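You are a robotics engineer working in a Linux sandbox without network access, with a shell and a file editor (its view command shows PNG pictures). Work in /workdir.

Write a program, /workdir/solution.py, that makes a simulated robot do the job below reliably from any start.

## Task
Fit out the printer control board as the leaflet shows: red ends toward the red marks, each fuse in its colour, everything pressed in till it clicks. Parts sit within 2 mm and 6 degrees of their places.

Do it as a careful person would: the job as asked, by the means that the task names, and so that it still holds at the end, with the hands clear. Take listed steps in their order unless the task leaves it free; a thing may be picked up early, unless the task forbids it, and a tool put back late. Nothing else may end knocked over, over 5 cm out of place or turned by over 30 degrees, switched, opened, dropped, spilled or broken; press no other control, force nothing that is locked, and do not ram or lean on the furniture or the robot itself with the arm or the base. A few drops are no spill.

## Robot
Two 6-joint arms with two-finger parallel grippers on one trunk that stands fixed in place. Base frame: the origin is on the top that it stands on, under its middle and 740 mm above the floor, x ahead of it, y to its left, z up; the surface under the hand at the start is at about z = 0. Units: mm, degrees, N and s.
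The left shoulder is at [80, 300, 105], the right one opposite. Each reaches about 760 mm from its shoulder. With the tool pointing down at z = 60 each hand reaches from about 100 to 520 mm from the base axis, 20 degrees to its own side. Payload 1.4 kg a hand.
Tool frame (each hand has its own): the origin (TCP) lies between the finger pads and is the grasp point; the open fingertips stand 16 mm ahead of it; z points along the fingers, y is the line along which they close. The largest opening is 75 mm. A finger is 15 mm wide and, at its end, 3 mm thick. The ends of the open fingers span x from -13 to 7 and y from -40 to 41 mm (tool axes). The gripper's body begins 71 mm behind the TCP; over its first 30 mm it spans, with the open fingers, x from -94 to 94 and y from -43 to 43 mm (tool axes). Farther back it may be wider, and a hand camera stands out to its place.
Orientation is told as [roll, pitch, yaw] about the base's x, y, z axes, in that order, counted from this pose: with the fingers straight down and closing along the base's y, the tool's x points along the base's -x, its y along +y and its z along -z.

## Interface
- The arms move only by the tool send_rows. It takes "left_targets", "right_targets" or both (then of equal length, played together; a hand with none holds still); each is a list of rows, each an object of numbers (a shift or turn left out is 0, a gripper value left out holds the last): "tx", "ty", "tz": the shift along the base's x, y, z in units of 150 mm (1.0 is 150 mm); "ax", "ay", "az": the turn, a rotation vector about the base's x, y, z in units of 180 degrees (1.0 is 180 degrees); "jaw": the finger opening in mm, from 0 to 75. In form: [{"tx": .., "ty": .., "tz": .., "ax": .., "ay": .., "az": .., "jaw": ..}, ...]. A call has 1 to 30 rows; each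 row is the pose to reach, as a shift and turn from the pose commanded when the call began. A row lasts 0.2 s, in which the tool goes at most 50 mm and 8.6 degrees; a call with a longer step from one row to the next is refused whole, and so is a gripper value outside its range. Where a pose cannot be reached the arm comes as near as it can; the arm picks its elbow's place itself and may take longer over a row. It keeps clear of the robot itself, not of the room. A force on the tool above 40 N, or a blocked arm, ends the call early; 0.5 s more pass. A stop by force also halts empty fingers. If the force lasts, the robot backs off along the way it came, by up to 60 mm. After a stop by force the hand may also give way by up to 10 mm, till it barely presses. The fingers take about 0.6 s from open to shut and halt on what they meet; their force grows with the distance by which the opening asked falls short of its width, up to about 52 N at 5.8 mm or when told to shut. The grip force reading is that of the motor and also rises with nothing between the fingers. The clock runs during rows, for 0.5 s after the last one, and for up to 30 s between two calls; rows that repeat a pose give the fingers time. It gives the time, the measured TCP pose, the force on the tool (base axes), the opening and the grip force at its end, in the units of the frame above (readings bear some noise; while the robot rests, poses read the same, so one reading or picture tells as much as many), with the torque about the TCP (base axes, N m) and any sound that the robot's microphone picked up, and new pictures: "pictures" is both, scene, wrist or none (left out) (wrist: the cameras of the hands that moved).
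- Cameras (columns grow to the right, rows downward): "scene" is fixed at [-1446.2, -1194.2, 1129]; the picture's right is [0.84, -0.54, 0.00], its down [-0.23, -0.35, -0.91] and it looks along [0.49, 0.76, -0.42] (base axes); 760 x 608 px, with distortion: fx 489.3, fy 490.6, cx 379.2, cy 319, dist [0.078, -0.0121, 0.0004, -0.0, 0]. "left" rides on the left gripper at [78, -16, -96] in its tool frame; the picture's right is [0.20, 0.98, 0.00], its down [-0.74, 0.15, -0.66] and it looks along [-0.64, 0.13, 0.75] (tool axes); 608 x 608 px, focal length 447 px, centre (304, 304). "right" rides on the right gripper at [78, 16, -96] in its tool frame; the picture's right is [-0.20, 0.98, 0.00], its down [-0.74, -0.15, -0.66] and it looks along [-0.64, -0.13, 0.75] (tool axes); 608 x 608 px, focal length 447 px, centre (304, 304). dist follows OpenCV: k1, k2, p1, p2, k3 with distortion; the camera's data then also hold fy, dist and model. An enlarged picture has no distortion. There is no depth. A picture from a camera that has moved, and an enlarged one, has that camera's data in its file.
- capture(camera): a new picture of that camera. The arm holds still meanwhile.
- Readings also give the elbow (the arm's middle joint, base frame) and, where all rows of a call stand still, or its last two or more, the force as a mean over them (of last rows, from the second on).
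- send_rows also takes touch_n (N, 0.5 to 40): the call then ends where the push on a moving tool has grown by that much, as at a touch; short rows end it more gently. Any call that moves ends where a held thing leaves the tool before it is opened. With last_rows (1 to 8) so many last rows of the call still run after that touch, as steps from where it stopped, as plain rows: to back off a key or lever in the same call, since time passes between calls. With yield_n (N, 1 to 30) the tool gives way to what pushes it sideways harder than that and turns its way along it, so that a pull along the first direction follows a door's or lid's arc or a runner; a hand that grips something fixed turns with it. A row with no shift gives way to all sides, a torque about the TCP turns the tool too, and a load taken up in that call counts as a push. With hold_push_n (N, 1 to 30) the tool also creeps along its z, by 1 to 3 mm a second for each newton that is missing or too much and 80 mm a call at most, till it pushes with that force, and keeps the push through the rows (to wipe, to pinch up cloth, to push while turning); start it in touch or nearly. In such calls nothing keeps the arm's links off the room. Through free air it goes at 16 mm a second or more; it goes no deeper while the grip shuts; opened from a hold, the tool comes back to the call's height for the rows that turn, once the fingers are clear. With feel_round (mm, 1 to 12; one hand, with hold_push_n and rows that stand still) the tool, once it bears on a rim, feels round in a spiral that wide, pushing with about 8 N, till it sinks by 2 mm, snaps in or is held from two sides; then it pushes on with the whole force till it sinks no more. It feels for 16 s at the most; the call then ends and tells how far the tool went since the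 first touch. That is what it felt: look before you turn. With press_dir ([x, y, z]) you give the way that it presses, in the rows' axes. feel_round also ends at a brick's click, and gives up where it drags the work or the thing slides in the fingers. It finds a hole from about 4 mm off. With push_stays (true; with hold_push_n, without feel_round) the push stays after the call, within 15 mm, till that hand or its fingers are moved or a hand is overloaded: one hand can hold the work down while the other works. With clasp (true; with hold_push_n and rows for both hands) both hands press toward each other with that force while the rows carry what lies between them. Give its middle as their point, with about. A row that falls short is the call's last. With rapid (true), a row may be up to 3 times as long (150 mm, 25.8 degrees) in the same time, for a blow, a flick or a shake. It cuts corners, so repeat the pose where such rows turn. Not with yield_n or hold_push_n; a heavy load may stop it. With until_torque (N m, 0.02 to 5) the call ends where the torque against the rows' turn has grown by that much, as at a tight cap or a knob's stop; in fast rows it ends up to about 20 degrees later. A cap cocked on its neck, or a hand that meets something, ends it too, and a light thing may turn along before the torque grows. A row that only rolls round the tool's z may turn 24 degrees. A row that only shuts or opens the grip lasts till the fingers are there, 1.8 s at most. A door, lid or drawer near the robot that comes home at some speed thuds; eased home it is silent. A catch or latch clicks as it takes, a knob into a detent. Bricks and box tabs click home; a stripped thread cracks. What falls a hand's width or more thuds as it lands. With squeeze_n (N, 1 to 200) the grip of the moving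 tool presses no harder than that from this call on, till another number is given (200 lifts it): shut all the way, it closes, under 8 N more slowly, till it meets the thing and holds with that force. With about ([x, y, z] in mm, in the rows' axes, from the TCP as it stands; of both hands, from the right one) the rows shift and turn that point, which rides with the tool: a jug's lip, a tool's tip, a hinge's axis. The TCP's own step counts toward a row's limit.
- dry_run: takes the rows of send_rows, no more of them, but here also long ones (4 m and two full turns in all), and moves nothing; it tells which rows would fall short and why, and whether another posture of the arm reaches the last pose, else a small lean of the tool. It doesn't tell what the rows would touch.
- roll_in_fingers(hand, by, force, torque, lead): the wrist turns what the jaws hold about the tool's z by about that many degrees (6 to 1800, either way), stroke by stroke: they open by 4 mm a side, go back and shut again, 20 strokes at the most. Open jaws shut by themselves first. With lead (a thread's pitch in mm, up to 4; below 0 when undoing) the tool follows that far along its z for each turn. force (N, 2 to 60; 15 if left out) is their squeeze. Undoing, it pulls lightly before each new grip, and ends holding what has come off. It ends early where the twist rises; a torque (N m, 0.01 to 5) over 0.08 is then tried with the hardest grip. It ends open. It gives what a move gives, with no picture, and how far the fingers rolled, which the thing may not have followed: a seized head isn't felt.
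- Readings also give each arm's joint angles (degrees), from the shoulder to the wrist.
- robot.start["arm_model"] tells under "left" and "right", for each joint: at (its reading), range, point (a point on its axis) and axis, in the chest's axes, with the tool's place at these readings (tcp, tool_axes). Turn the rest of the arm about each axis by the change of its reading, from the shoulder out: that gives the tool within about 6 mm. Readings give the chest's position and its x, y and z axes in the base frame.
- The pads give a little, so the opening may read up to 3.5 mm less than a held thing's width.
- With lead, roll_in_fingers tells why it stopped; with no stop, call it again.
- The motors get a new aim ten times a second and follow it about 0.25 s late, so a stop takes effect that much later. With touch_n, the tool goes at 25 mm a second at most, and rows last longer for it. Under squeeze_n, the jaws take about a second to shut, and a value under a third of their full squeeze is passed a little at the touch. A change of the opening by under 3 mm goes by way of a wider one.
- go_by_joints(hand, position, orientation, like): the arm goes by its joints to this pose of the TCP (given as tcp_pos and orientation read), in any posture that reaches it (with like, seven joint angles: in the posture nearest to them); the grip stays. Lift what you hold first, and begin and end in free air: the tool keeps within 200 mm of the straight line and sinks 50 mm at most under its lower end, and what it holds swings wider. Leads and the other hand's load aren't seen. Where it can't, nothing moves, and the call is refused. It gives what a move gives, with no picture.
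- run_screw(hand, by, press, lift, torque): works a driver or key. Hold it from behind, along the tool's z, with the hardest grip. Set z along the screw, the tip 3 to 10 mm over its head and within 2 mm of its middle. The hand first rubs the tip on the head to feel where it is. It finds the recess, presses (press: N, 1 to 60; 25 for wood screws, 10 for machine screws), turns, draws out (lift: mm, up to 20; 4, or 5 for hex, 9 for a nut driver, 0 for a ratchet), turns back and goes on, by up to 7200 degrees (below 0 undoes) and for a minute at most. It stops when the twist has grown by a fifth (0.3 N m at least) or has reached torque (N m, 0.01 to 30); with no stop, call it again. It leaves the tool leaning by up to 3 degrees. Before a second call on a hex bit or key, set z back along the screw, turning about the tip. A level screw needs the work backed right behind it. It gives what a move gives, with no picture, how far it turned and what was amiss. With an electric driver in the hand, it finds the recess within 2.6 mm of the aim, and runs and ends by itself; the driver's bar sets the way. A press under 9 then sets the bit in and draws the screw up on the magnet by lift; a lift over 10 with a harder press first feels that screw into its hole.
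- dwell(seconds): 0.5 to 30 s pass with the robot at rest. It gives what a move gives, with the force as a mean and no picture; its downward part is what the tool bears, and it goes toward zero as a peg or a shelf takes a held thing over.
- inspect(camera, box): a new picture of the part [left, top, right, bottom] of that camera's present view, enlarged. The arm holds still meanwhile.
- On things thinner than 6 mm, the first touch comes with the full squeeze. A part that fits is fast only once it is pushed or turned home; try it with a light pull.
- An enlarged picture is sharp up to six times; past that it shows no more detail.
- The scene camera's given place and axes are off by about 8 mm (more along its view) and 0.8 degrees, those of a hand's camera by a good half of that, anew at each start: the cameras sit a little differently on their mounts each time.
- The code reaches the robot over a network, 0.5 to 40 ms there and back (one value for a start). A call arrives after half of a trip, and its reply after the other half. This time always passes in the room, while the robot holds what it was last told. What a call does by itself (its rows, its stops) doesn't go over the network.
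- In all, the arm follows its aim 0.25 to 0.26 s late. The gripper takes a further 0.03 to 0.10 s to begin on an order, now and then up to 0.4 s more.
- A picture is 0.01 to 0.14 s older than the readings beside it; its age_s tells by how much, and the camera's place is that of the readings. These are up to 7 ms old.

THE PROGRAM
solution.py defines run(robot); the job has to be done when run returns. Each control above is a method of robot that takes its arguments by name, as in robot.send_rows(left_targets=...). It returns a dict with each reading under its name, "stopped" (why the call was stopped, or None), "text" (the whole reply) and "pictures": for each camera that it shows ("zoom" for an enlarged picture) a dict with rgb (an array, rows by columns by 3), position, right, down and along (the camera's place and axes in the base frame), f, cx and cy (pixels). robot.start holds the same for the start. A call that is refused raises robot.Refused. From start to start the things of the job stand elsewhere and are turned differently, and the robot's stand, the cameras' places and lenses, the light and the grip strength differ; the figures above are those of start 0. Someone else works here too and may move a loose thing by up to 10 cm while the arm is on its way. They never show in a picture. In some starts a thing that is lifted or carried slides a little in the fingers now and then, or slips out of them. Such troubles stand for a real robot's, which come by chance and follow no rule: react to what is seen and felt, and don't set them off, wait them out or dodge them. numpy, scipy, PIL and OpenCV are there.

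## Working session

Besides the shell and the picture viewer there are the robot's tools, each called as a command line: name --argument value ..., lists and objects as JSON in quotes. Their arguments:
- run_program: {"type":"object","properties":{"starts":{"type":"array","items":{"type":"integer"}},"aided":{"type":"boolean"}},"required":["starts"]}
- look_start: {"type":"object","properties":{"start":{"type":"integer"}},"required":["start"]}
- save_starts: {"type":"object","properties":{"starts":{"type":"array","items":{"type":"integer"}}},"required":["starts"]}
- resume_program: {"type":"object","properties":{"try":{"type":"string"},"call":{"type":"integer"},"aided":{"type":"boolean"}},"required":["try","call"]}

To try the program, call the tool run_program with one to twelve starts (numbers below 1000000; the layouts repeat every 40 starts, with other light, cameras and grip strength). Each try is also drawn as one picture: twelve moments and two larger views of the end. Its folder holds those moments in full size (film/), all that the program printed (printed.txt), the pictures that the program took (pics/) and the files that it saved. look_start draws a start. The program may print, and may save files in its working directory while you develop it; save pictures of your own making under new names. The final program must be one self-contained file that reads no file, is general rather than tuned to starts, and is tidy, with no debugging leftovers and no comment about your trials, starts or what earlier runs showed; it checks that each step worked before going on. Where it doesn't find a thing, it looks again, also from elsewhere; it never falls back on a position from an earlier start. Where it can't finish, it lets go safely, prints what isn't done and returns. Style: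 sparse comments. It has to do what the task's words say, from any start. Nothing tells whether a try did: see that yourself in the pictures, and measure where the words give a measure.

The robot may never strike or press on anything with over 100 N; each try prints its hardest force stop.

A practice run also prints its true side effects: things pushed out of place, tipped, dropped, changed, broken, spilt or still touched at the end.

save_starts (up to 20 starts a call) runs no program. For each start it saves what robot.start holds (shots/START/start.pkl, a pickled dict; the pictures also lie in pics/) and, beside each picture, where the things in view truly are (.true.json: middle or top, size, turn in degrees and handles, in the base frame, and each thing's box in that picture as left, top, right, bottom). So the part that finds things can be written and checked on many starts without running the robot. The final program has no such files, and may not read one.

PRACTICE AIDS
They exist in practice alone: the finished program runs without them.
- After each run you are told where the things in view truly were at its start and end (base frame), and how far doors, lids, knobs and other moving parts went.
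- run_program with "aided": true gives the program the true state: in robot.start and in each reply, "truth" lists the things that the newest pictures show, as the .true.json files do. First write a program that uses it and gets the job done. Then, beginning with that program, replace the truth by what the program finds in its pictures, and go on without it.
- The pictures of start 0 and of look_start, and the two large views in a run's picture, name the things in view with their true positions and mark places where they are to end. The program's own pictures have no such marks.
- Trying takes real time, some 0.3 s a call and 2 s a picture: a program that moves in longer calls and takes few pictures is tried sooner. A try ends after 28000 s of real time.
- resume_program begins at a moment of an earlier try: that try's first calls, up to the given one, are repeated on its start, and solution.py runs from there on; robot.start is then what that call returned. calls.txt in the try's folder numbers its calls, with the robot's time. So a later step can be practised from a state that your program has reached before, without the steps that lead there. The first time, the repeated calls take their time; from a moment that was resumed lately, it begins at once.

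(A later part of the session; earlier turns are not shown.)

View /tmp/m.png

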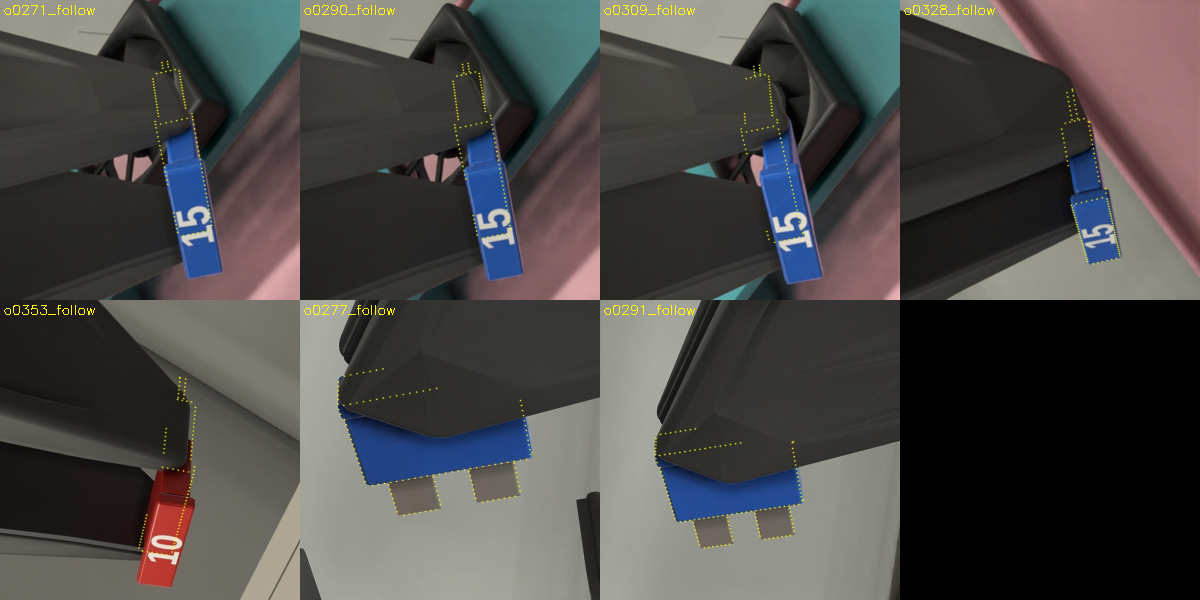

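```bash
cd /workdir; wc -l src/*.py dev/*.py; cat src/j_job.py
```

```text
    79 src/a_geom.py
   235 src/b_fit.py
    53 src/c_parts.py
    96 src/d_kin.py
   181 src/e_arm.py
   194 src/f_find.py
   163 src/g_grip.py
   100 src/h_world.py
   201 src/i_plan.py
   498 src/j_job.py
    26 dev/an_err.py
    31 dev/an_err2.py
    26 dev/an_err3.py
    19 dev/an_self.py
    15 dev/an_small.py
    30 dev/cal_board.py
    58 dev/cal_finger.py
    75 dev/cal_finger2.py
    52 dev/cal_parts.py
    30 dev/calib.py
    24 dev/cover.py
    36 dev/dbg.py
     2 dev/ed.py
    46 dev/geo_run.py
    28 dev/geo_run2.py
    47 dev/kin.py
    31 dev/lib.py
    15 dev/mont.py
     8 dev/ov.py
    86 dev/r_base.py
    37 dev/r_err.py
    13 dev/r_fric.py
    40 dev/r_ho.py
    85 dev/r_mech.py
    15 dev/r_survey.py
    28 dev/r_tol.py
    15 dev/rect.py
    29 dev/replay.py
     5 dev/rt.py
    25 dev/sv.py
    29 dev/sv2.py
    17 dev/t_board.py
    21 dev/t_col.py
     6 dev/t_leaf.py
    13 dev/t_note.py
    32 dev/t_plan.py
    13 dev/t_plan2.py
  2908 total


# ---------------------------------------------------------------- the job

SURVEY = np.array([[-15, -15, 105, 85, 45, 70], [-15, 0, 90, 85, 45, 70], [15, 15, 60, 85, 62, 110],
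                   [30, -45, 105, 85, 75, 110], [-45, -30, 120, 55, 45, 110], [-60, 0, 90, 70, 45, 110],
                   [-60, -30, 90, 85, 75, 110], [-75, -30, 120, 85, 75, 110], [0, -45, 120, 85, 135, -110],
                   [0, 0, 90, 85, 135, -110]], float)
Held = namedtuple("Held", "kind grip T")


class Setback(Exception):
    """A step that didn't work out."""


def insist(worked, trouble):
    if not worked:
        raise Setback(trouble)


def hover(arm, T):
    """The joint readings for a pose well above and behind a working pose."""
    way = Z - T[:3, 2]
    for height in np.linspace(max(45, 105 - T[2, 3]), 20, 5):
        q, margin = arm.solve(eased(arm, shifted(T, way * height / max(way[2], 1))))
        if margin > 1:
            break
    return q.clip(LOW + 1, HIGH - 1)


def squared(T, grip):
    """A part's pose in the tool frame, squared up and centred as shut fingers leave it."""
    middle = apply(T @ grip, 12 * Z)
    return shifted(turned(T, turn_onto(T[:3, :3] @ grip[:3, 1], Y), middle), -middle[1] * Y)


def close_up(arm, kind, T, slack):
    return arm.look() if kind.large else arm.zoom(apply(T, kind.shape.centre), kind.shape.radius + slack)


class Job:
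    def __init__(self, robot):
        self.arms = [Arm(robot, "left"), Arm(robot, "right")]
        self.kinds, self.world, self.lost = make_kinds(), World(), []

    def other(self, arm):
        return self.arms[arm is self.arms[0]]

    # ------------------------------------------------------------ getting about

    def travel(self, arm, q, opening=None, alone=True):
        other = self.other(arm)
        if alone:
            self.park(other)
        stops = find_way(arm, q, self.world.solids() + body(other), max(arm.opening, opening or 0))
        insist(arm.swing(stops, jaw=opening), "the arm was stopped on its way")

    def park(self, arm):
        if np.abs(arm.angles - PARK).max() > 5:
            self.travel(arm, PARK, alone=False)

    def face(self, point, distance, earlier):
        """Turn a camera on a point, from another side than the earlier ones. Gives its arm."""
        solids, options = self.world.solids(), []
        for scale in (1, 1.3, 0.75, 1.7):
            for arm in self.arms:
                q, ways = viewpoints(arm, point, scale * distance, solids)
                cost = np.abs(q - arm.angles).max(1) / 120 + 4 * np.abs(ways[:, 2] + 0.87) + 3 * bool(arm.held)
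                cost += (np.abs(self.other(arm).angles - PARK).max() > 5) + 0.1 * np.maximum(q[:, 1] - 40, 0)
                cost += sum(4 * ramp(ways @ way, 0.6, 1) for way in earlier)
                options += [(c, arm, *rest) for c, *rest in zip(cost, q, ways)]
            if options:
                _, arm, q, way = min(options, key=lambda option: option[0])
                self.travel(arm, q, None if arm.held else 75)
                earlier.append(way)
                return arm
        return None

    def picture(self, arm):
        """A wide picture, without what the hand holds."""
        pic = arm.look()
        if arm.held:
            pic.hide(arm.held.kind.shape, arm.T @ arm.held.T)
        return pic

    # ------------------------------------------------------------ finding things

    def survey(self):
        pics = []
        for arm in self.arms:
            for q in SURVEY:
                insist(arm.swing([q], jaw=75), "the arm was stopped while looking round")
                pics.append(arm.look())
            insist(arm.swing([PARK]), "the arm was stopped while looking round")
        return pics

    def get_bearings(self):
        world = self.world
        for arm in self.arms:
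            arm.swing([PARK])
        pics = self.survey()
        for arm in self.arms:
            own = [pic for pic in pics if pic.arm is arm]
            arm.balance = white_balance(own)
            arm.seat, _ = find_mount(own, arm.seat, arm.opening)
            arm.adjust(np.zeros(9))
        board = spot_board(pics, 4)
        insist(board is not None, "the board isn't to be seen")
        world.board, world.leaflet, world.trays = level(board), spot_leaflet(pics), spot_trays(pics)
        log("rough board", world.board[:2, 3], heading(world.board), "leaflet", world.leaflet[:2, 3])  #dbg
        first = world.board
        for _ in range(3):
            world.board, misses = calibrate(self.arms, self.board_views(), world.board)
            log("calibrated", world.board[:2, 3], heading(world.board), misses, *(a.errors for a in self.arms))  #dbg
            if misses.max() < 4:
                break
            self.find_board()
        self.take_stock(pics if gap(first, world.board)[0] < 30 else None)

    def board_views(self):
        """Sights of the board from widely different postures of both arms."""
        world, views = self.world, []
        for arm in self.arms:
            visited, board = [], None
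            for _ in range(6):
                centre = apply(world.board, PCB * Z)
                q = np.vstack([viewpoints(arm, centre, far, world.solids(), 38)[0] for far in (230, 300)])
                if not len(q):
                    break
                apart = np.linalg.norm((q[:, None] - (visited or [q.mean(0)])) * [2, 1, 1, 1, 1, 0.5], axis=2)
                visited.append(q[apart.min(1).argmax()])
                self.travel(arm, visited[-1], 75)
                pic = arm.look()
                board = spot_board([pic], 4)
                if board is not None:
                    T, spread, found = refined(BOARD, pic, board, (1.5, 1.2, 1), 20, 10)
                    log("view", arm.name, visited[-1], T[:3, 3], heading(T), found)  #dbg
                    views.append((pic, pic.back @ T, spread))
                    if gap(level(T), world.board)[0] > 35:
                        world.board = level(T)
                pic.trim()
        insist(len(views) > 3, "the board isn't to be seen")
        return views

    def find_board(self):
        """Look for the board where it was, and then round about."""
        world, earlier = self.world, []
        start = aim = apply(world.board, PCB * Z)
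        for turn in range(0, 720, 90):
            arm = self.face(aim, 300, earlier)
            board = arm and spot_board([self.picture(arm)], shape=world.shape)
            log("find board", aim, None if board is None else board[:3, 3])  #dbg
            if board is None:
                aim = start + rot(turn * Z) @ (90 * X)
                continue
            world.board, aimed, aim = level(board), aim, apply(level(board), PCB * Z)
            if np.linalg.norm(aim - aimed) < 10:
                return
        raise Setback("the board isn't to be seen")

    def take_stock(self, pics=None):
        """Find all loose parts afresh."""
        if pics is None:
            for arm in self.arms:
                self.park(arm)
            pics = self.survey()
        world = self.world
        world.leaflet, world.trays, world.things = spot_leaflet(pics), spot_trays(pics), []
        world.note(pics)
        log("leaflet", world.leaflet[:2, 3], heading(world.leaflet), "trays", [T[:2, 3] for T in world.trays])  #dbg
        self.identify_all()

    def search(self, point):
        """Look round a point for things that aren't known."""
        earlier, pics = [], []
        for _ in range(2):
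            arm = self.face(point, 320, earlier)
            pics += [self.picture(arm)] if arm else []
        self.world.note(pics)
        self.identify_all()

    def identify_all(self):
        world = self.world
        log("candidates", [(t.point[:2].round(), t.colours) for t in world.things if not t.kind])  #dbg
        while unknown := [thing for thing in world.things if not thing.kind]:
            thing = max(unknown, key=lambda t: (TEAL in t.colours, t.point[1]))
            self.identify(thing)
            log("identified", thing.point, thing.kind and (thing.kind.name, thing.sight.T[2, :3], heading(thing.sight.T), thing.sight.found))  #dbg
            twins = [t for t in world.things if t.kind is thing.kind and np.linalg.norm(t.point - thing.point) < 12]
            if not thing.kind or len(twins) > 1:
                world.things.remove(thing)

    def identify(self, thing):
        """Tell a thing's kind and pose from close by, from up to three sides."""
        kinds = [kind for kind in self.kinds if kind.colour in thing.colours and self.world.free_seats(kind)]
        large, earlier, best = TEAL in thing.colours, [], None
        for _ in range(3 * bool(kinds)):
            arm = self.face(thing.point, 320 if large else 190, earlier)
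            if not arm:
                break
            pic = arm.look() if large else arm.zoom(thing.point, 38)
            point = nearest_patch(pic, thing.point, thing.colours, self.world.known())
            if point is None:
                break
            result = recognise(kinds, pic, point, self.world.floor(point), 45 if large else 9)
            log("recognise", point, result and (result[0].name, result[1].found))  #dbg
            if result and (best is None or result[1].found > best[1].found):
                best = result
                thing.seen(*best)
            if best and best[1].found > 0.75:
                break

    def follow(self, kind, sight, pic, slack):
        """Bring the sight of a part up to date; None if it isn't there."""
        spread = sight.spread + doubt(sight.T, slack / 5, slack / 8)
        patch = Patch(pic, kind.shape, apply(sight.T, kind.shape.centre), slack)
        new = Sight(*fit(kind.shape, patch.slide(sight.T)[2], [pic], kind.reaches, sight.T, spread))
        share = patch.slide(new.T)[1]
        log("follow", kind.name, offset(sight.T, new.T, kind.shape.centre), new.found, share, show=(pic, kind.shape, new.T))  #dbg
        return new if new.found > 0.5 and share > 0.25 else None

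    def watch(self, arm, thing, slack):
        sight = self.follow(thing.kind, thing.sight, close_up(arm, thing.kind, thing.sight.T, slack), slack)
        if not sight:
            self.world.things.remove(thing)
            self.lost.append((thing.point, thing.kind))
        insist(sight, f"the {thing.kind.name} is no longer where it was")
        thing.seen(thing.kind, sight)

    # ------------------------------------------------------------ holding

    def grasp(self, arm, kind, g, T):
        """Shut the fingers on a part."""
        arm.jaws(0)
        log("grasp", kind.name, arm.opening, kind.widths[g], offset(T @ kind.grips[g], arm.T, 16 * Z))  #dbg
        widest = np.ptp(kind.shape.corners @ kind.grips[g, :3, 1])
        if not max(0.7, kind.widths[g] - 4.5) < arm.opening < widest + 1:
            arm.jaws(max(arm.opening, kind.widths[g]) + 6)
            return False
        arm.held = Held(kind, g, squared(inv(arm.T) @ T, kind.grips[g]))
        return True

    def check_hold(self, arm, pic=None):
        """Measure how the part sits in the fingers; it may have slid."""
        kind, g, T = arm.held
        insist(arm.opening > 0.7, f"the {kind.name} has slipped out")
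        pic = pic or close_up(arm, kind, arm.T @ T, 8)
        prior, axes = arm.T @ squared(T, kind.grips[g]), arm.T[:3, :3]

        def measured(start, slide):
            spread = doubt(prior, (slide, 0.3, slide), (1.2, 3 * slide, 1), axes)
            return Sight(*fit(kind.shape, start, [pic], kind.reaches, prior, spread))

        sight = measured(prior, 2)
        if sight.found < 0.7:
            patch = Patch(pic, kind.shape, apply(prior, kind.shape.centre), 10)
            tilted = [turned(prior, rot(lean * axes[:, 1]), apply(arm.T, 12 * Z)) for lean in range(-60, 61, 10)]
            starts = [start for _, _, start in sorted(map(patch.slide, tilted), key=lambda t: -t[0])[:4]]
            sight = max([sight] + [measured(start, 6) for start in starts], key=lambda s: s.found)
        log("hold", kind.name, arm.opening, offset(inv(T), inv(sight.T) @ arm.T, 16 * Z), sight.found, show=(pic, kind.shape, sight.T))  #dbg
        if sight.found > 0.4:
            arm.held = Held(kind, g, inv(arm.T) @ sight.T)
        return gap(T, arm.held.T)

    def release(self, arm, spare):
        held, arm.held = arm.held, None
        arm.jaws(max(held.kind.widths[held.grip], arm.opening + 1) + spare)

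    def withdraw(self, arm):
        arm.line(raised(arm.T, 14))
        arm.line(arm.tool(hover(arm, raised(arm.T, -14))))

    # ------------------------------------------------------------ the steps

    def pick(self, kind):
        """Take up the part of a kind that is easiest to get seated."""
        world, options = self.world, []
        for thing in [t for t in world.things if t.kind is kind]:
            options.append((thing, picking(self.arms, kind, thing.sight.T, world.solids(thing)) + thing.failures))
        thing, start = min(options, key=lambda option: option[1].min())
        best = Routes(world, self.arms, kind, world.solids(thing)).best(start)
        insist(best, f"no way to take the {kind.name}")
        arm, g = self.arms[best[0]], best[1]
        log("PICK", kind.name, thing.point, arm.name, g, kind.widths[g], start[best], (thing.sight.T @ kind.grips[g])[:3, 2])  #dbg

        def goal(height):
            return raised(thing.sight.T @ kind.grips[g], height)

        self.travel(arm, hover(arm, goal(0)), kind.widths[g] + 8)
        self.watch(arm, thing, 10)
        thing.failures = thing.failures + 3 * np.outer([a is arm for a in self.arms], kind.alike(g))
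        insist(arm.solve(goal(14))[1] > 0 and arm.line(goal(17), touch_n=18), "the hand met something on its way down")
        self.watch(arm, thing, 4)
        arm.settle(goal(14), 1.0)
        arm.line(goal(-5 * kind.shallow[g]), step=5, touch_n=10)
        self.watch(arm, thing, 3)
        miss = offset(goal(0), arm.T, 16 * Z)[:3]
        log("down", miss, arm.stopped)  #dbg
        insist(arm.T[2, 3] - goal(0)[2, 3] < 3.5, "the fingers didn't get round the part")
        if not kind.shallow[g]:
            arm.settle(goal(0), 1.5, 0 * Z)
        insist(self.grasp(arm, kind, g, thing.sight.T), f"the fingers missed the {kind.name}")
        world.things.remove(thing)
        self.withdraw(arm)

    def carry_on(self, arm):
        """Take the next step with the part in the hand."""
        self.check_hold(arm)
        routes = Routes(self.world, self.arms, arm.held.kind, self.world.solids(), arm.held)
        start = np.full(routes.value.shape, np.inf)
        start[self.arms.index(arm), -1] = 0
        best = routes.best(start)
        insist(best, f"no way on with the {arm.held.kind.name}")
        step, target = routes.steps[best]
        log("STEP", step, arm.name, routes.value[best], target if step == "pass" else target[:3, 3])  #dbg
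        {"seat": self.seat, "put": self.put, "pass": self.hand_over}[step](arm, target)

    def put(self, arm, T):
        """Set the part down for another grip."""
        kind = arm.held.kind
        self.travel(arm, hover(arm, T @ inv(arm.held.T)))
        self.check_hold(arm)
        goal = T @ inv(arm.held.T)
        insist(arm.solve(goal)[1] > 0 and arm.line(raised(goal, 6), touch_n=18), "the place isn't free")
        arm.line(raised(goal, -9), step=3, touch_n=8)
        log("put", arm.T[2, 3] - goal[2, 3], arm.stopped)  #dbg
        insist(arm.opening > 0.7, f"the {kind.name} has slipped out")
        T = arm.T @ arm.held.T
        self.release(arm, 8)
        thing = Thing(None, [kind.colour])
        thing.seen(kind, Sight(T, doubt(T, 2, 5), 1.0))
        self.world.things.append(thing)
        self.withdraw(arm)

    def hand_over(self, giver, g):
        kind, taker = giver.held.kind, self.other(giver)
        grip = kind.grips[g]
        T = meeting(self.world, giver, inv(giver.held.T), taker, grip, self.world.solids())
        insist(T is not None, f"no place to pass the {kind.name}")
        self.travel(giver, giver.solve(T @ inv(giver.held.T))[0])
        self.travel(taker, taker.solve(T @ grip @ pose(p=-50 * Z))[0], kind.widths[g] + 9, alone=False)
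        far, turn = self.check_hold(giver)
        insist(far < 3 and turn < 10, f"the {kind.name} has slid in the fingers")
        T = giver.T @ giver.held.T
        sight, taken = Sight(T, doubt(T, 1, 1.5), 1.0), False
        for slack, back in ((8, 18), (3, 0)):
            pic = close_up(taker, kind, sight.T, slack)
            pic.hidden |= pic.fingers(pic.back @ giver.T, giver.opening) * (not kind.large)
            sight = self.follow(kind, sight, pic, slack)
            if not sight:
                break
            taker.settle(sight.T @ grip @ pose(p=-max(back, 14) * Z), 2.0 if back else 0.8, taker.T[:3, 2])
            if not back:
                taken = taker.line(sight.T @ grip, step=5, touch_n=10)
                taken = taken and taker.settle(sight.T @ grip, 1.2, 0 * Z) and self.grasp(taker, kind, g, sight.T)
        if taken:
            self.release(giver, 6)
        leaver = giver if taken else taker
        leaver.line(leaver.T @ pose(p=-50 * Z), step=10)
        self.park(leaver)
        insist(taken, f"the other hand didn't get the {kind.name}")

    def board_in(self, pics, sight, slack):
        reaches = (6, 4, 3, 2, 1.5, 1) if slack > 2 else (2, 1.5, 1, 0.7)
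        spread = sight.spread + doubt(sight.T, slack, slack / 3)
        new = Sight(*fit(self.world.shape, sight.T, pics, reaches, sight.T, spread))
        log("board", offset(sight.T, new.T, BOARD.centre), new.found, show=(pics[-1], self.world.shape, new.T))  #dbg
        return new

    def seat(self, arm, seat):
        """Press the part into its seat till it clicks."""
        kind, world = arm.held.kind, self.world
        board, bias = Sight(world.board, np.zeros((6, 6)), 1.0), np.zeros(3)

        def goal(height):
            return shifted(board.T @ seat @ inv(arm.held.T), bias + height * Z)

        def take_aim(wide):
            nonlocal board
            pics = [self.picture(arm)] if wide or kind.large else []
            close = close_up(arm, kind, arm.T @ arm.held.T, 14)
            self.check_hold(arm, close)
            close.hide(kind.shape, arm.T @ arm.held.T)
            board = self.board_in(pics + [close] * (not kind.large), board, 1.0 if wide else 0.3)
            insist(board.found > 0.5, "the board is no longer where it was")
            insist(arm.solve(goal(0))[1] > 0, "the seat is out of reach with this grip")

        self.travel(arm, hover(arm, goal(0)))
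        far, turn = self.check_hold(arm)
        insist(far < 3 and turn < 10, f"the {kind.name} has slid in the fingers")
        board = self.board_in([self.picture(arm)], board, 3.0)
        insist(board.found > 0.55, "the board is no longer where it was")
        world.board = level(board.T)
        insist(arm.line(goal(kind.depth + 6), touch_n=18), "the hand met something on its way down")
        take_aim(True)
        arm.clicked = False
        for push, shift in ((10, 0), (10, 0), (18, 1.3), (18, -1.3), (25, 2.4), (25, -2.4)):
            sideways = shift * unit(np.cross(arm.T[:3, 1], Z))
            arm.settle(shifted(goal(kind.depth + 2), sideways), 0.6)
            log("aim", offset(goal(kind.depth + 2), arm.T, 16 * Z))  #dbg
            arm.line(shifted(goal(-7), sideways), step=4, touch_n=push)
            height = arm.T[2, 3] - goal(0)[2, 3]
            log("pushed", push, shift, "click" * arm.clicked, height, (arm.T - goal(0))[:2, 3], arm.force)  #dbg
            for harder in (18, 30):
                if not arm.clicked and height < kind.depth - 2:
                    arm.line(raised(arm.T, -16), step=4, touch_n=harder)
                    log("harder", harder, "click" * arm.clicked, arm.T[2, 3] - goal(0)[2, 3], arm.force)  #dbg
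            if arm.clicked:
                break
            arm.line(raised(arm.T, kind.depth + 4 - height))
            take_aim(False)
        insist(arm.clicked, f"the {kind.name} doesn't go in")
        arm.line(raised(arm.T, 1.5))
        self.release(arm, 5)
        world.set_seated(world.seated + [(kind, seat)])
        self.withdraw(arm)
        self.confirm(arm, board, kind, seat)

    def confirm(self, arm, board, kind, seat):
        """See that a part is in its seat, if need be from elsewhere."""
        world, earlier = self.world, []
        for _ in range(3):
            pic = close_up(arm, kind, board.T @ seat, 30)
            T = self.board_in([pic], board, 2.5).T @ seat
            sight = refined(kind.shape, pic, T, kind.reaches[2:], 1.0, 2)
            log("confirm", offset(T, sight.T, kind.shape.centre), sight.found, show=(pic, kind.shape, sight.T))  #dbg
            if sight.found > 0.45 and gap(sight.T, T)[0] < 3 and gap(sight.T, T)[1] < 6:
                return
            self.find_board()
            arm = self.face(apply(world.board @ seat, kind.shape.centre), 300 if kind.large else 190, earlier) or arm
            board = self.board_in([self.picture(arm)], Sight(world.board, np.zeros((6, 6)), 1.0), 3.0)
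        world.set_seated(world.seated[:-1])
        self.lost.append((apply(board.T @ seat, kind.shape.centre), kind))
        raise Setback(f"the {kind.name} hasn't stayed in its seat")

    def recover(self):
        """Get the hands clear after a setback, and find again what may have moved."""
        for arm in self.arms:
            if arm.held:
                arm.jaws(0)
            if arm.held and arm.opening < 0.7:
                self.lost.append((apply(arm.T @ arm.held.T, arm.held.kind.shape.centre) * [1, 1, 0], arm.held.kind))
                arm.held = None
            if arm.T[2, 3] < 100:
                self.withdraw(arm)
        self.find_board()
        while self.lost:
            point, kind = self.lost.pop()
            point = np.r_[point[:2], self.world.floor(point) + 10]
            self.world.things.append(Thing(point, [kind.colour]))
            self.search(point)

    def fit_out(self, kind):
        """Seat all parts of a kind."""
        setbacks, shaken = 0, False
        for _ in range(30 * len(kind.seats)):
            if not self.world.free_seats(kind) or setbacks > 9 + 2 * len(kind.seats):
                break
            try:
                if shaken:
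                    self.recover()
                shaken = False
                holders = [arm for arm in self.arms if arm.held]
                if holders:
                    self.carry_on(holders[0])
                elif any(thing.kind is kind for thing in self.world.things):
                    self.pick(kind)
                else:
                    setbacks += 3
                    self.take_stock()
            except Setback as trouble:
                log("SETBACK", trouble, [a.stopped for a in self.arms])  #dbg
                setbacks, shaken = setbacks + 1, True
        return not self.world.free_seats(kind)

    def finish(self):
        for arm in self.arms:
            if arm.held:
                self.put(arm, resting(arm.held.kind.shape, -Z, 0, 0, free_spots(self.world, self.world.solids())[0]))
        for arm in self.arms:
            self.park(arm)


def run(robot):
    robot = Recorder(robot)  #dbg
    job = Job(robot)
    try:
        job.get_bearings()
        for kind in job.kinds:
            if not job.fit_out(kind):
                pass  #dbg
                if False:  #dbg
                    break  #dbg
        job.finish()
    except Setback as trouble:
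        print(trouble)
    left = [kind.name for kind in job.kinds for _ in job.world.free_seats(kind)]
    print("Not fitted: " + ", ".join(left) if left else "All parts are fitted.")
```

```bash
cd /workdir; cat src/a_geom.py src/b_fit.py src/c_parts.py src/d_kin.py
```

```text
import itertools
import re
from collections import namedtuple
from functools import cached_property, lru_cache

import cv2
import numpy as np
from scipy.optimize import least_squares
from scipy.spatial.transform import Rotation

X, Y, Z = np.eye(3)
DOWN = np.diag([-1.0, 1.0, -1.0])


# ---------------------------------------------------------------- geometry

def unit(v):
    return v / (np.linalg.norm(v, axis=-1, keepdims=True) + 1e-12)


def rot(v):
    """Rotation matrix of a rotation vector in degrees."""
    return cv2.Rodrigues(np.radians(np.asarray(v, float)))[0]


def rotvec(R):
    return Rotation.from_matrix(R).as_rotvec(degrees=True)


def angle(a, b):
    return float(np.degrees(np.arccos(np.clip(unit(a) @ unit(b), -1, 1))))


def turn_onto(a, b):
    axis = np.cross(a, b)
    if np.linalg.norm(axis) < 1e-6:
        axis = np.cross(a, X if abs(a[0]) < 0.9 else Y)
    return rot(unit(axis) * angle(a, b))


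def pose(R=np.eye(3), p=(0, 0, 0)):
    T = np.eye(4)
    T[:3, :3], T[:3, 3] = R, p
    return T


def inv(T):
    return pose(T[:3, :3].T, -T[:3, :3].T @ T[:3, 3])


def apply(T, points):
    return np.asarray(points, float) @ T[:3, :3].T + T[:3, 3]


def shifted(T, d):
    return pose(T[:3, :3], T[:3, 3] + d)


def turned(T, R, about):
    return pose(R @ T[:3, :3], about + R @ (T[:3, 3] - about))


def gap(A, B):
    """Distance (mm) and angle (degrees) between two poses."""
    return (float(np.linalg.norm(A[:3, 3] - B[:3, 3])),
            float(np.linalg.norm(rotvec(A[:3, :3] @ B[:3, :3].T))))


def blend(A, B, s):
    return pose(rot(s * rotvec(B[:3, :3] @ A[:3, :3].T)) @ A[:3, :3], A[:3, 3] + s * (B[:3, 3] - A[:3, 3]))


def frame(x, y, z):
    u, _, vt = np.linalg.svd(np.array([x, y, z], float).T)
    return u @ vt


def heading(T):
    return float(np.degrees(np.arctan2(T[1, 0], T[0, 0])))


# ---------------------------------------------------------------- fitting box models to pictures

NONE, RED, BLUE, GREEN, TEAL, DARK, PALE, GOLD, PINK = range(9)
SIGNS = np.array(list(itertools.product((-1.0, 1.0), repeat=3)))


def box(colour, size, z0, x=0.0, y=0.0, bevel=0.0):
    return (x, y, z0 + size[2] / 2, size[0] / 2, size[1] / 2, size[2] / 2, colour, bevel)


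class Shape:
    """A rigid thing made of coloured boxes, with sample points along its edges."""

    def __init__(self, boxes, step):
        self.boxes = b = np.array(boxes, float)
        self.mid, self.half, self.colour = b[:, :3], b[:, 3:6], b[:, 6].astype(int)
        self.corners = self.mid[:, None] + self.half[:, None] * SIGNS
        self.low, self.high = self.corners.min((0, 1)), self.corners.max((0, 1))
        self.centre = (self.low + self.high) / 2
        self.radius = float(np.linalg.norm(self.corners - self.centre, axis=2).max())
        rows = []
        for k, (mid, half) in enumerate(zip(self.mid, self.half)):
            for a in range(3):
                n = max(int(2 * half[a] / step - 0.3), 0)
                e, e1, e2 = np.roll(np.eye(3), -a, 0)
                for s1, s2, i in itertools.product((-1, 1), (-1, 1), range(n)):
                    p = mid + half * (s1 * e1 + s2 * e2 + e * (2 * (i + 1) / (n + 1) - 1))
                    rows.append([*p, *e, *(s1 * e1), *(s2 * e2), k, b[k, 7]])
        rows = np.array(rows)
        self.point, self.along, self.n1, self.n2 = (rows[:, i:i + 3] for i in (0, 3, 6, 9))
        self.owner, self.bevel = rows[:, 12].astype(int), rows[:, 13]

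    def cast(self, eye, points):
        """First box, face and distance on the rays from eye through points."""
        d = unit(points - eye).astype(np.float32).T
        d[d == 0] = 1e-9
        mid = (self.mid - eye).astype(np.float32).T[:, None] / d[..., None]
        half = self.half.astype(np.float32).T[:, None] / np.abs(d)[..., None]
        near = mid - half
        t = near.max(0)
        t[(t > (mid + half).min(0)) | (t < 0)] = np.inf
        first, n = t.argmin(1), np.arange(len(points))
        return np.where(np.isfinite(t[n, first]), first, -1), near[:, n, first].argmax(0), t[n, first]

    def edges(self, T, pic):
        """The edge samples in view when T poses the shape in the camera: place, axes and both colours."""
        eye = inv(T)[:3, 3]
        v = eye - self.point
        f1, f2 = (v * self.n1).sum(1) > 0, (v * self.n2).sum(1) > 0
        i = np.flatnonzero((f1 | f2) & pic.sees(pic.project(apply(T, self.point))))
        v, outline, diagonal = v[i], (f1 ^ f2)[i], self.n1[i] + self.n2[i]
        out = unit(np.cross(self.along[i], v))
        out *= np.sign((out * diagonal).sum(1) + 1e-9)[:, None]
        dist = np.linalg.norm(v, axis=1)
        b_in, f_in, t_in = self.cast(eye, self.point[i] - 0.12 * out)
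        b_out, f_out, t_out = self.cast(eye, self.point[i] + 0.12 * out)
        c_in, c_out = self.colour[b_in], np.where(b_out < 0, NONE, self.colour[b_out])
        ok = (b_in == self.owner[i]) & (np.abs(t_in - dist) < 1.0) & (t_out > dist - 1.0)
        ok &= ~((c_in == c_out) & (f_in == f_out) & (t_out < dist + 1.0)) & (c_in != NONE)
        points = self.point[i] + self.bevel[i, None] * (np.where(outline[:, None], out, diagonal * 0.707) - diagonal)
        return [a[ok] for a in (points, self.along[i], out, c_in, c_out)]

    def draw(self, T, project, size):
        """Picture of the shape's colours when T poses it in the camera."""
        image = np.zeros((size, size), np.uint8)
        uv = np.round(project(apply(T, self.corners)) * 16).clip(-1e6, 1e6).astype(np.int32)
        d = inv(T)[:3, 3] - self.mid
        between = self.mid[:, None] - self.mid[None]
        apart = np.abs(between) > self.half[:, None] + self.half[None] - 0.15
        ahead = np.sign(between) * np.sign(d)[None] * (np.abs(d) > self.half)[None] > 0
        covers = (apart & ahead).any(2) & ~(apart & ~ahead & ahead.transpose(1, 0, 2)).any(2)
        covers &= ~covers.T
        below = covers.sum(1) - ranks(np.linalg.norm(d, axis=1))
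        for _ in self.mid:
            k = int(below.argmin())
            below -= covers[:, k]
            below[k] = np.inf
            cv2.fillConvexPoly(image, cv2.convexHull(uv[k]), int(self.colour[k]) or PINK + 1, 8, 4)
        return image


def ranks(values):
    return np.argsort(np.argsort(values)) / len(values)


def ramp(x, a, b):
    return np.clip((x - a) / (b - a), 0, 1)


def colour_maps(rgb):
    """How well each pixel fits each colour, from 0 to 255."""
    h, s, v = cv2.split(cv2.cvtColor(rgb / 255, cv2.COLOR_RGB2HSV))
    lit = ramp(v * s, 0.04, 0.10)

    def hue(mid, width, pale, rich):
        off = np.abs(h - mid)
        return ramp(np.minimum(off, 360 - off), width + 8, width) * ramp(s, pale, rich) * lit

    maps = {NONE: 0 * h, RED: hue(2, 7, 0.35, 0.50), BLUE: hue(223, 14, 0.25, 0.42), GREEN: hue(136, 24, 0.16, 0.30),
            TEAL: hue(188, 14, 0.18, 0.32), GOLD: hue(36, 14, 0.45, 0.60)}
    maps[PINK] = hue(343, 12, 0.10, 0.17) * (1 - maps[RED])
    plain = 1 - np.max(list(maps.values()), 0)
    maps[DARK], maps[PALE] = ramp(v, 0.42, 0.28) * plain, ramp(v, 0.25, 0.40) * plain
    return np.array([(255 * maps[c]).astype(np.uint8) for c in sorted(maps)])


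def sample(image, uv):
    uv = uv.astype(np.float32)
    return cv2.remap(image, uv[..., 0], uv[..., 1], cv2.INTER_LINEAR, borderMode=cv2.BORDER_REPLICATE)


def match_edges(edges, T, pic, reach, fine):
    """Search across each edge for its place in the picture: by colour, or finely by contrast too."""
    if not fine:
        edges = [a[edges[3] != edges[4]] for a in edges]
    points, along, out, c_in, c_out = edges
    if len(points) < 8:
        return None
    uv = pic.project(apply(T, points))
    along = unit(pic.project(apply(T, points + 0.1 * along)) - uv)
    normal = along[:, ::-1] * [1, -1]
    normal *= np.sign(((pic.project(apply(T, points + 0.1 * out)) - uv) * normal).sum(1))[:, None]
    n, w = 8, 3
    pitch = max(reach / n, 0.4 if fine else 0.6)
    line = uv[:, None] + (np.arange(-n - w, n + w + 1) * pitch)[:, None] * normal[:, None]
    line = line.clip(0, pic.size - 1)
    stack = pic.maps.reshape(-1, pic.size)
    p_in, p_out = (sample(stack, line + c[:, None, None] * [0, pic.size]) / 255 for c in (c_in, c_out))
    p_out = np.where((c_out == NONE)[:, None], 1 - p_in, p_out)

    def sides(a):
        c = np.cumsum(np.concatenate([a[:, :1] * 0, a], 1), 1)
        return (c[:, w:-w - 1] - c[:, :-2 * w - 1]) / w, (c[:, 2 * w + 1:] - c[:, w + 1:-w]) / w

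    before, after = sides(p_in - p_out)
    curve = score = (before - after) / 2
    if fine:
        rgb = sum(sample(pic.smooth, line + k * along[:, None]) for k in (-1.5, 0, 1.5)) / 3
        k, end = max(1, int(round(0.8 / pitch))), line.shape[1] - w
        curve = np.linalg.norm(rgb[:, w + k:end + k] - rgb[:, w - k:end - k], axis=2)
        likely = np.where((c_in == c_out)[:, None], 0.5 * np.minimum(*sides(p_in)), ramp(score, -0.05, 0.25))
        metal = (c_in == PALE) & (c_out == NONE)
        likely[metal] = np.maximum(likely[metal], 0.5)
        peak = np.zeros(curve.shape, bool)
        peak[:, 1:-1] = (curve[:, 1:-1] >= curve[:, :-2]) & (curve[:, 1:-1] > curve[:, 2:])
        score = peak * likely * curve / (curve + 25) * (curve > 6)
    rows = np.arange(len(points))
    best = (score * (1 - 0.5 * (np.arange(-n, n + 1) / n) ** 2))[:, 1:-1].argmax(1) + 1
    a, b, c = (curve[rows, best + k] for k in (-1, 0, 1))
    offset = (best - n + np.clip(0.5 * (c - a) / np.maximum(2 * b - a - c, 1e-6), -0.5, 0.5)) * pitch
    weight = score[rows, best]
    return points, normal, uv + offset[:, None] * normal, weight * (weight > (0.08 if fine else 0.2)), c_in != c_out


def offset(T, other, centre):
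    """Shift of the centre and turn that lead from T to other, in T's axes."""
    d = inv(T) @ other
    return np.r_[apply(d, centre) - centre, rotvec(d[:3, :3])]


def fit(shape, T, pics, reaches, prior, spread):
    """Refine a shape's pose in pictures; prior and spread are the pose expected and its covariance.

    Edges are sought within each of the reaches (mm), the last two times finely. Gives the pose,
    its covariance, and the share of the edges that were found."""
    found, known = 0.0, np.linalg.inv(spread)
    info = known
    for step, reach in enumerate(reaches):
        left = len(reaches) - step
        if step == 0 or left in (2, 4):
            edges = [shape.edges(pic.back @ T, pic) for pic in pics]
        matches = []
        for pic, seen in zip(pics, edges):
            local = pic.back @ T
            pixels = max(reach * pic.f / max(apply(local, shape.centre)[2], 60.0), 2.5)
            match = match_edges(seen, local, pic, pixels, left <= 2)
            if match:
                matches.append((pic, pic.back, pixels, *match))
        if not matches:
            return T, spread, 0.0
        for cut in (0.8, 0.5, 0.35, 0.3):
            info, pull, hits, total = known.copy(), known @ offset(T, prior, shape.centre), 0, 5
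            for pic, back, pixels, points, normal, target, weight, strong in matches:
                local = back @ T
                p = apply(local, points)
                r = ((target - pic.project(p)) * normal).sum(1)
                g = np.c_[normal, -(normal * p[:, :2]).sum(1) / p[:, 2]] * (pic.f / p[:, 2:]) @ local[:3, :3]
                J = np.c_[g, np.radians(np.cross(points - shape.centre, g))]
                w = weight / (1 + (r / (cut * pixels)) ** 2) ** 2 / (0.5 + (0.3 * pixels) ** 2) * 0.25
                info += J.T @ (J * w[:, None])
                pull += J.T @ (w * r)
                hits += ((weight > 0) & (np.abs(r) < 0.45 * pixels) & strong).sum()
                total += strong.sum()
            found, x = hits / total, np.linalg.solve(info, pull)
            T = T @ shifted(turned(np.eye(4), rot(x[3:]), shape.centre), x[:3])
    return T, np.linalg.inv(info), found


class Patch:
    """A shrunken part of a picture round a point, in which poses of a shape are scored by their colours."""
    GAIN = {RED: 2.0, BLUE: 1.5, GREEN: 1.0, TEAL: 1.0, DARK: 0.7, PALE: 0.15, GOLD: 0.5}

    def __init__(self, pic, shape, point, slack):
        self.pic, self.shape, self.back, self.T = pic, shape, pic.back, pic.T
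        p = apply(self.back, point)
        self.middle = pic.project(p)
        self.side = 56 if shape.radius < 50 else 130
        reach = shape.radius * (1.1 if shape.radius < 50 else 1.35)
        self.scale = self.side / (2 * reach * pic.f / max(p[2], 60))
        self.pitch = 2 * reach / self.side
        self.slack = int(np.ceil(slack / self.pitch))
        size = self.side + 2 * self.slack
        M = np.c_[np.eye(2) * self.scale, (size - 1) / 2 - self.middle * self.scale]

        def shrink(a):
            blur = 2 * int(0.5 / self.scale) + 1
            return cv2.warpAffine(cv2.blur(a, (blur, blur)), M, (size, size)).astype(np.float32) / 255

        self.seen = shrink(255 * (pic.hidden == 0).astype(np.uint8))
        self.gain = {c: (shrink(pic.maps[c]) * (self.GAIN[c] + 0.8) - 0.8) * self.seen
                     for c in set(shape.colour) & set(self.GAIN)}

    def slide(self, T):
        """Best shift of the posed shape across the view: score, its share of the most possible, pose."""
        pic, side = self.pic, self.side
        image = self.shape.draw(self.back @ T, lambda p: (pic.project(p) - self.middle) * self.scale + (side - 1) / 2,
                                side)
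        masks = {c: (image == c).astype(np.float32) for c in self.gain}
        total = sum(cv2.matchTemplate(self.gain[c], masks[c], cv2.TM_CCORR) for c in masks)
        v, u = np.unravel_index(total.argmax(), total.shape)
        most = sum(self.GAIN[c] * (self.seen[v:v + side, u:u + side] * masks[c]).sum() for c in masks)
        R = turn_onto(pic.ray(self.middle), pic.ray(self.middle + (np.array([u, v]) - self.slack) / self.scale))
        return total[v, u] * self.pitch ** 2, total[v, u] / (most + 1.0), self.T @ pose(R) @ self.back @ T


# ---------------------------------------------------------------- the board and its parts
# A part's origin lies under the middle of its pins, its red end toward +y. The board's lies on the table.

PCB = 39.6
LEAN = np.radians(63)  # of the leaflet
SIDES = (-1, 1)


def pins(x, z0=0.0, height=6.0):
    return [box(GOLD, (0.6, 0.6, height), z0, s * x, (k - 3.5) * 2.54) for s in SIDES for k in range(8)]


def driver_boxes():
    return ([box(PALE, (15.3, 17.0, 1.6), 8.4, y=-1.65), box(RED, (15.5, 3.5, 1.8), 8.3, y=8.6, bevel=0.1),
             box(RED, (9.0, 3.6, 5.4), 10.0, y=8.6, bevel=0.4), box(BLUE, (10.3, 14.0, 3.2), 10.0, y=-1.0, bevel=0.1)]
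            + [box(BLUE, (0.95, 14.0, 8.8), 13.2, k * 2.34, -1.0, 0.15) for k in range(-2, 3)]
            + [box(DARK, (2.4, 20.2, 2.4), 6.0, s * 6.35) for s in SIDES] + pins(6.35))


def fuse_boxes(colour):
    return ([box(colour, (5.0, 19.1, 2.0), 17.0, bevel=0.4), box(colour, (3.9, 18.9, 10.5), 6.5, bevel=0.5)]
            + [box(PALE, (0.8, 5.15, 6.5), 0.0, y=s * 4.65) for s in SIDES])


def terminal_boxes():
    return ([box(GREEN, (20.3, 13.0, 15.0), 8.0, bevel=0.6), box(GREEN, (19.7, 7.6, 8.0), 0.0, bevel=0.3)]
            + [box(DARK, (3.2, 0.1, 4.0), 12.0, (k - 1.5) * 5.08, s * 6.52) for k in range(4) for s in SIDES]
            + [box(PALE, (3.1, 3.1, 0.1), 23.0, (k - 1.5) * 5.08) for k in range(4)])


def module_boxes():
    return ([box(DARK, (22.4, 23.4, 1.6), 8.4, y=-1.7), box(RED, (22.6, 3.5, 1.8), 8.3, y=11.75),
             box(PALE, (13.2, 18.0, 4.6), 10.0, y=-2.0, bevel=0.5)]
            + [box(DARK, (2.5, 20.3, 2.4), 6.0, s * 9.0) for s in SIDES] + pins(9.0))


def bridge_boxes():
    return ([box(TEAL, (206, 44, 4), 30, bevel=0.2)]
            + [box(TEAL, (14, 44, 30), 0, s * 96, bevel=0.2) for s in SIDES]
            + [box(DARK, (40, 40, 10), 34, s * 40, bevel=1.5) for s in SIDES])


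def board_boxes():
    boxes = [box(GREEN, (210, 104, 1.6), PCB - 1.6), box(DARK, (14, 14, 1.6), PCB, 11, -7),
             box(RED, (8.1, 22.1, 8.5), PCB, -78, -27, 0.2), box(BLUE, (8.1, 22.1, 8.5), PCB, -46, -27, 0.2)]
    for x, y, half, mark, ahead in [(k * 33, 22, 6.35, 18, 16.5) for k in range(-2, 3)] + [(74, -26, 9, 22, 18.6)]:
        boxes += [box(DARK, (5.2, 23.2, 8.5), PCB, x + s * half, y, 0.1) for s in SIDES]
        boxes += [box(RED, (mark, 5.6, 0.1), PCB, x, y + ahead)]
    boxes += [box(GREEN, (24.5, 12.5, 8.5), PCB, x, -30, 0.2) for x in (-8, 31)]
    boxes += [box(GOLD, (6, 6, 13), PCB, s * 96, 22, 2.9) for s in SIDES]
    return boxes + [box(NONE, (6, 6, 7), PCB, (k - 1.5) * 33, 45) for k in range(4)]


# ---------------------------------------------------------------- arm and gripper

LOW = np.array([-148.0, -88, 2, -88, 2, -118])
HIGH = np.array([173.0, 118, 175, 88, 178, 118])
PLAY = np.array([0.06, 0.15, 0.06, 0.2, 0.27, 0.3])  # how far each joint trails its command
AHEAD = np.array([[0.0, 0, 1], [0, 1, 0], [-1, 0, 0]])
UPPER, FORE, WRIST, HAND = 264.0, np.array([245.05, 0, 60.05]), 74.0, np.array([166.3, 0, -44.0])
# Cross-sections of a finger in tool axes: z, least and greatest x, inner and outer face.
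FINGER = np.array([[16, -5, 4.4, 0, 1.2], [14.5, -7.6, 6.1, 0, 2.5], [-10.4, -29.4, 5.2, 0.55, 7.6],
                   [-25, -38.9, 5.6, 1.8, 13.3], [-45, -43.5, 4.9, 3, 22.3], [-54, -63, 5, 3.5, 25],
                   [-62, -95, 5, 3.5, 26]])


def spin(axis, degrees):
    a = np.radians(degrees)
    R = np.zeros(np.shape(a) + (3, 3))
    i, j = (axis + 1) % 3, (axis + 2) % 3
    R[..., axis, axis] = 1
    R[..., i, i] = R[..., j, j] = np.cos(a)
    R[..., j, i], R[..., i, j] = np.sin(a), -np.sin(a)
    return R


def links(side, q):
    """Tool poses and the places of shoulder, elbow and both wrist joints, for rows of joint angles."""
    q = np.moveaxis(np.asarray(q, float), -1, 0)
    base = spin(2, -side * q[0])
    shoulder = np.array([60.0, 300.0 * side, 105.1]) + base @ (20 * X)
    elbow = shoulder + base @ spin(1, q[1]) @ (UPPER * Z)
    wrist = elbow + base @ spin(1, q[1] + q[2] - 90) @ FORE
    R = base @ spin(1, q[1] + q[2] + q[3] - 90)
    knuckle = wrist + R @ (WRIST * X)
    R = R @ spin(2, side * (q[4] - 90)) @ spin(0, -side * q[5])
    T = np.zeros(R.shape[:-2] + (4, 4))
    T[..., :3, :3], T[..., :3, 3], T[..., 3, 3] = R @ AHEAD, knuckle + R @ HAND, 1
    return T, np.stack([shoulder, elbow, wrist, knuckle], -2)


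def joints(side, T):
    """Joint angles for tool poses, and how many degrees they stay inside their ranges."""
    R = T[..., :3, :3] @ AHEAD.T
    w = T[..., :3, 3] - R @ HAND - [60.0, 300.0 * side, 105.1]
    turn = np.degrees(np.arctan2(w[..., 1], w[..., 0]))
    M = spin(2, -turn) @ R
    pitch = np.arctan2(-M[..., 2, 0], M[..., 0, 0])
    r = np.hypot(w[..., 0], w[..., 1]) - 20 - WRIST * np.cos(pitch)
    z = w[..., 2] + WRIST * np.sin(pitch)
    fore = np.linalg.norm(FORE)
    stretch = (r * r + z * z - UPPER ** 2 - fore ** 2) / (2 * UPPER * fore)
    bend = np.arccos(np.clip(stretch, -1, 1))
    q2 = np.degrees(np.arctan2(r, z) - np.arctan2(fore * np.sin(bend), UPPER + fore * np.cos(bend)))
    q3 = np.degrees(bend + np.arctan2(FORE[2], FORE[0]))
    q = np.stack([-side * turn, q2, q3, np.degrees(pitch) + 90 - q2 - q3,
                  90 + side * np.degrees(np.arcsin(np.clip(M[..., 1, 0], -1, 1))),
                  -side * np.degrees(np.arctan2(-M[..., 1, 2], M[..., 1, 1]))], -1)
    return q, np.minimum(np.minimum(q - LOW, HIGH - q).min(-1), np.degrees(bend) - 15)


def finger_outlines(pic, tool, opening, sections=FINGER):
    """Convex outlines in the picture that together cover both fingers of a tool posed in the camera."""
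    outlines = []
    for s in SIDES:
        corners = [[[x, s * (opening / 2 + y), z] for x in (x0, x1) for y in (inner, outer)]
                   for z, x0, x1, inner, outer in sections]
        uv = pic.project(apply(tool, corners)).astype(np.float32)
        outlines += [cv2.convexHull(uv[k:k + 2].reshape(-1, 2))[:, 0] for k in range(len(uv) - 1)]
    return outlines


def find_mount(pics, mount, opening):
    """The camera's true pose in the tool frame, from the outline of the dark, open fingers."""
    light = cv2.GaussianBlur(np.max([p.rgb.max(2) for p in pics], 0).astype(np.float32), (0, 0), 0.7)
    level = cv2.threshold(light.astype(np.uint8), 0, 1, cv2.THRESH_OTSU)[0]
    dark = cv2.morphologyEx((light < 0.85 * level).astype(np.uint8), cv2.MORPH_OPEN, np.ones((3, 3)))
    edge = np.vstack([c[:, 0] for c in cv2.findContours(dark, cv2.RETR_LIST, cv2.CHAIN_APPROX_NONE)[0]])
    edge = edge[(edge[:, 1] > 150) & (edge[:, 1] < 380) & (edge[:, 0] > 8) & (edge[:, 0] < 600)][::2]
    slope = np.dstack([cv2.Sobel(light, cv2.CV_32F, 1, 0), cv2.Sobel(light, cv2.CV_32F, 0, 1)])
    across, ts = unit(slope[edge[:, 1], edge[:, 0]]), np.arange(-3, 3.1, 0.25)
    w = np.linalg.norm(sample(slope, edge[:, None] + ts[:, None] * across[:, None]), axis=2) ** 4 + 1e-9
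    edge = edge + across * (w @ ts / w.sum(1))[:, None]

    def misfit(shift, points=edge):
        outside = []
        for outline in finger_outlines(pics[0], inv(shifted(mount, shift)), opening, FINGER[:5]):
            normal = unit(np.roll(outline, -1, 0) - outline)[:, ::-1] * [1, -1]
            outside.append((points @ normal.T - (outline * normal).sum(1)).max(1))
        return np.min(outside, 0)

    shift = min(np.array(list(itertools.product(range(-15, 16, 5), range(-8, 9, 4), range(-18, 19, 6))), float),
                key=lambda t: np.minimum(np.abs(misfit(t, edge[::5])), 8).sum())
    for scale in (5, 2, 0.7):
        shift = least_squares(misfit, shift, loss="cauchy", f_scale=scale,
                              jac=lambda t: np.array([misfit(t + 0.02 * e) - misfit(t) for e in np.eye(3)]).T / 0.02).x
    return shifted(mount, shift), int((np.abs(misfit(shift)) < 1.5).sum())
```

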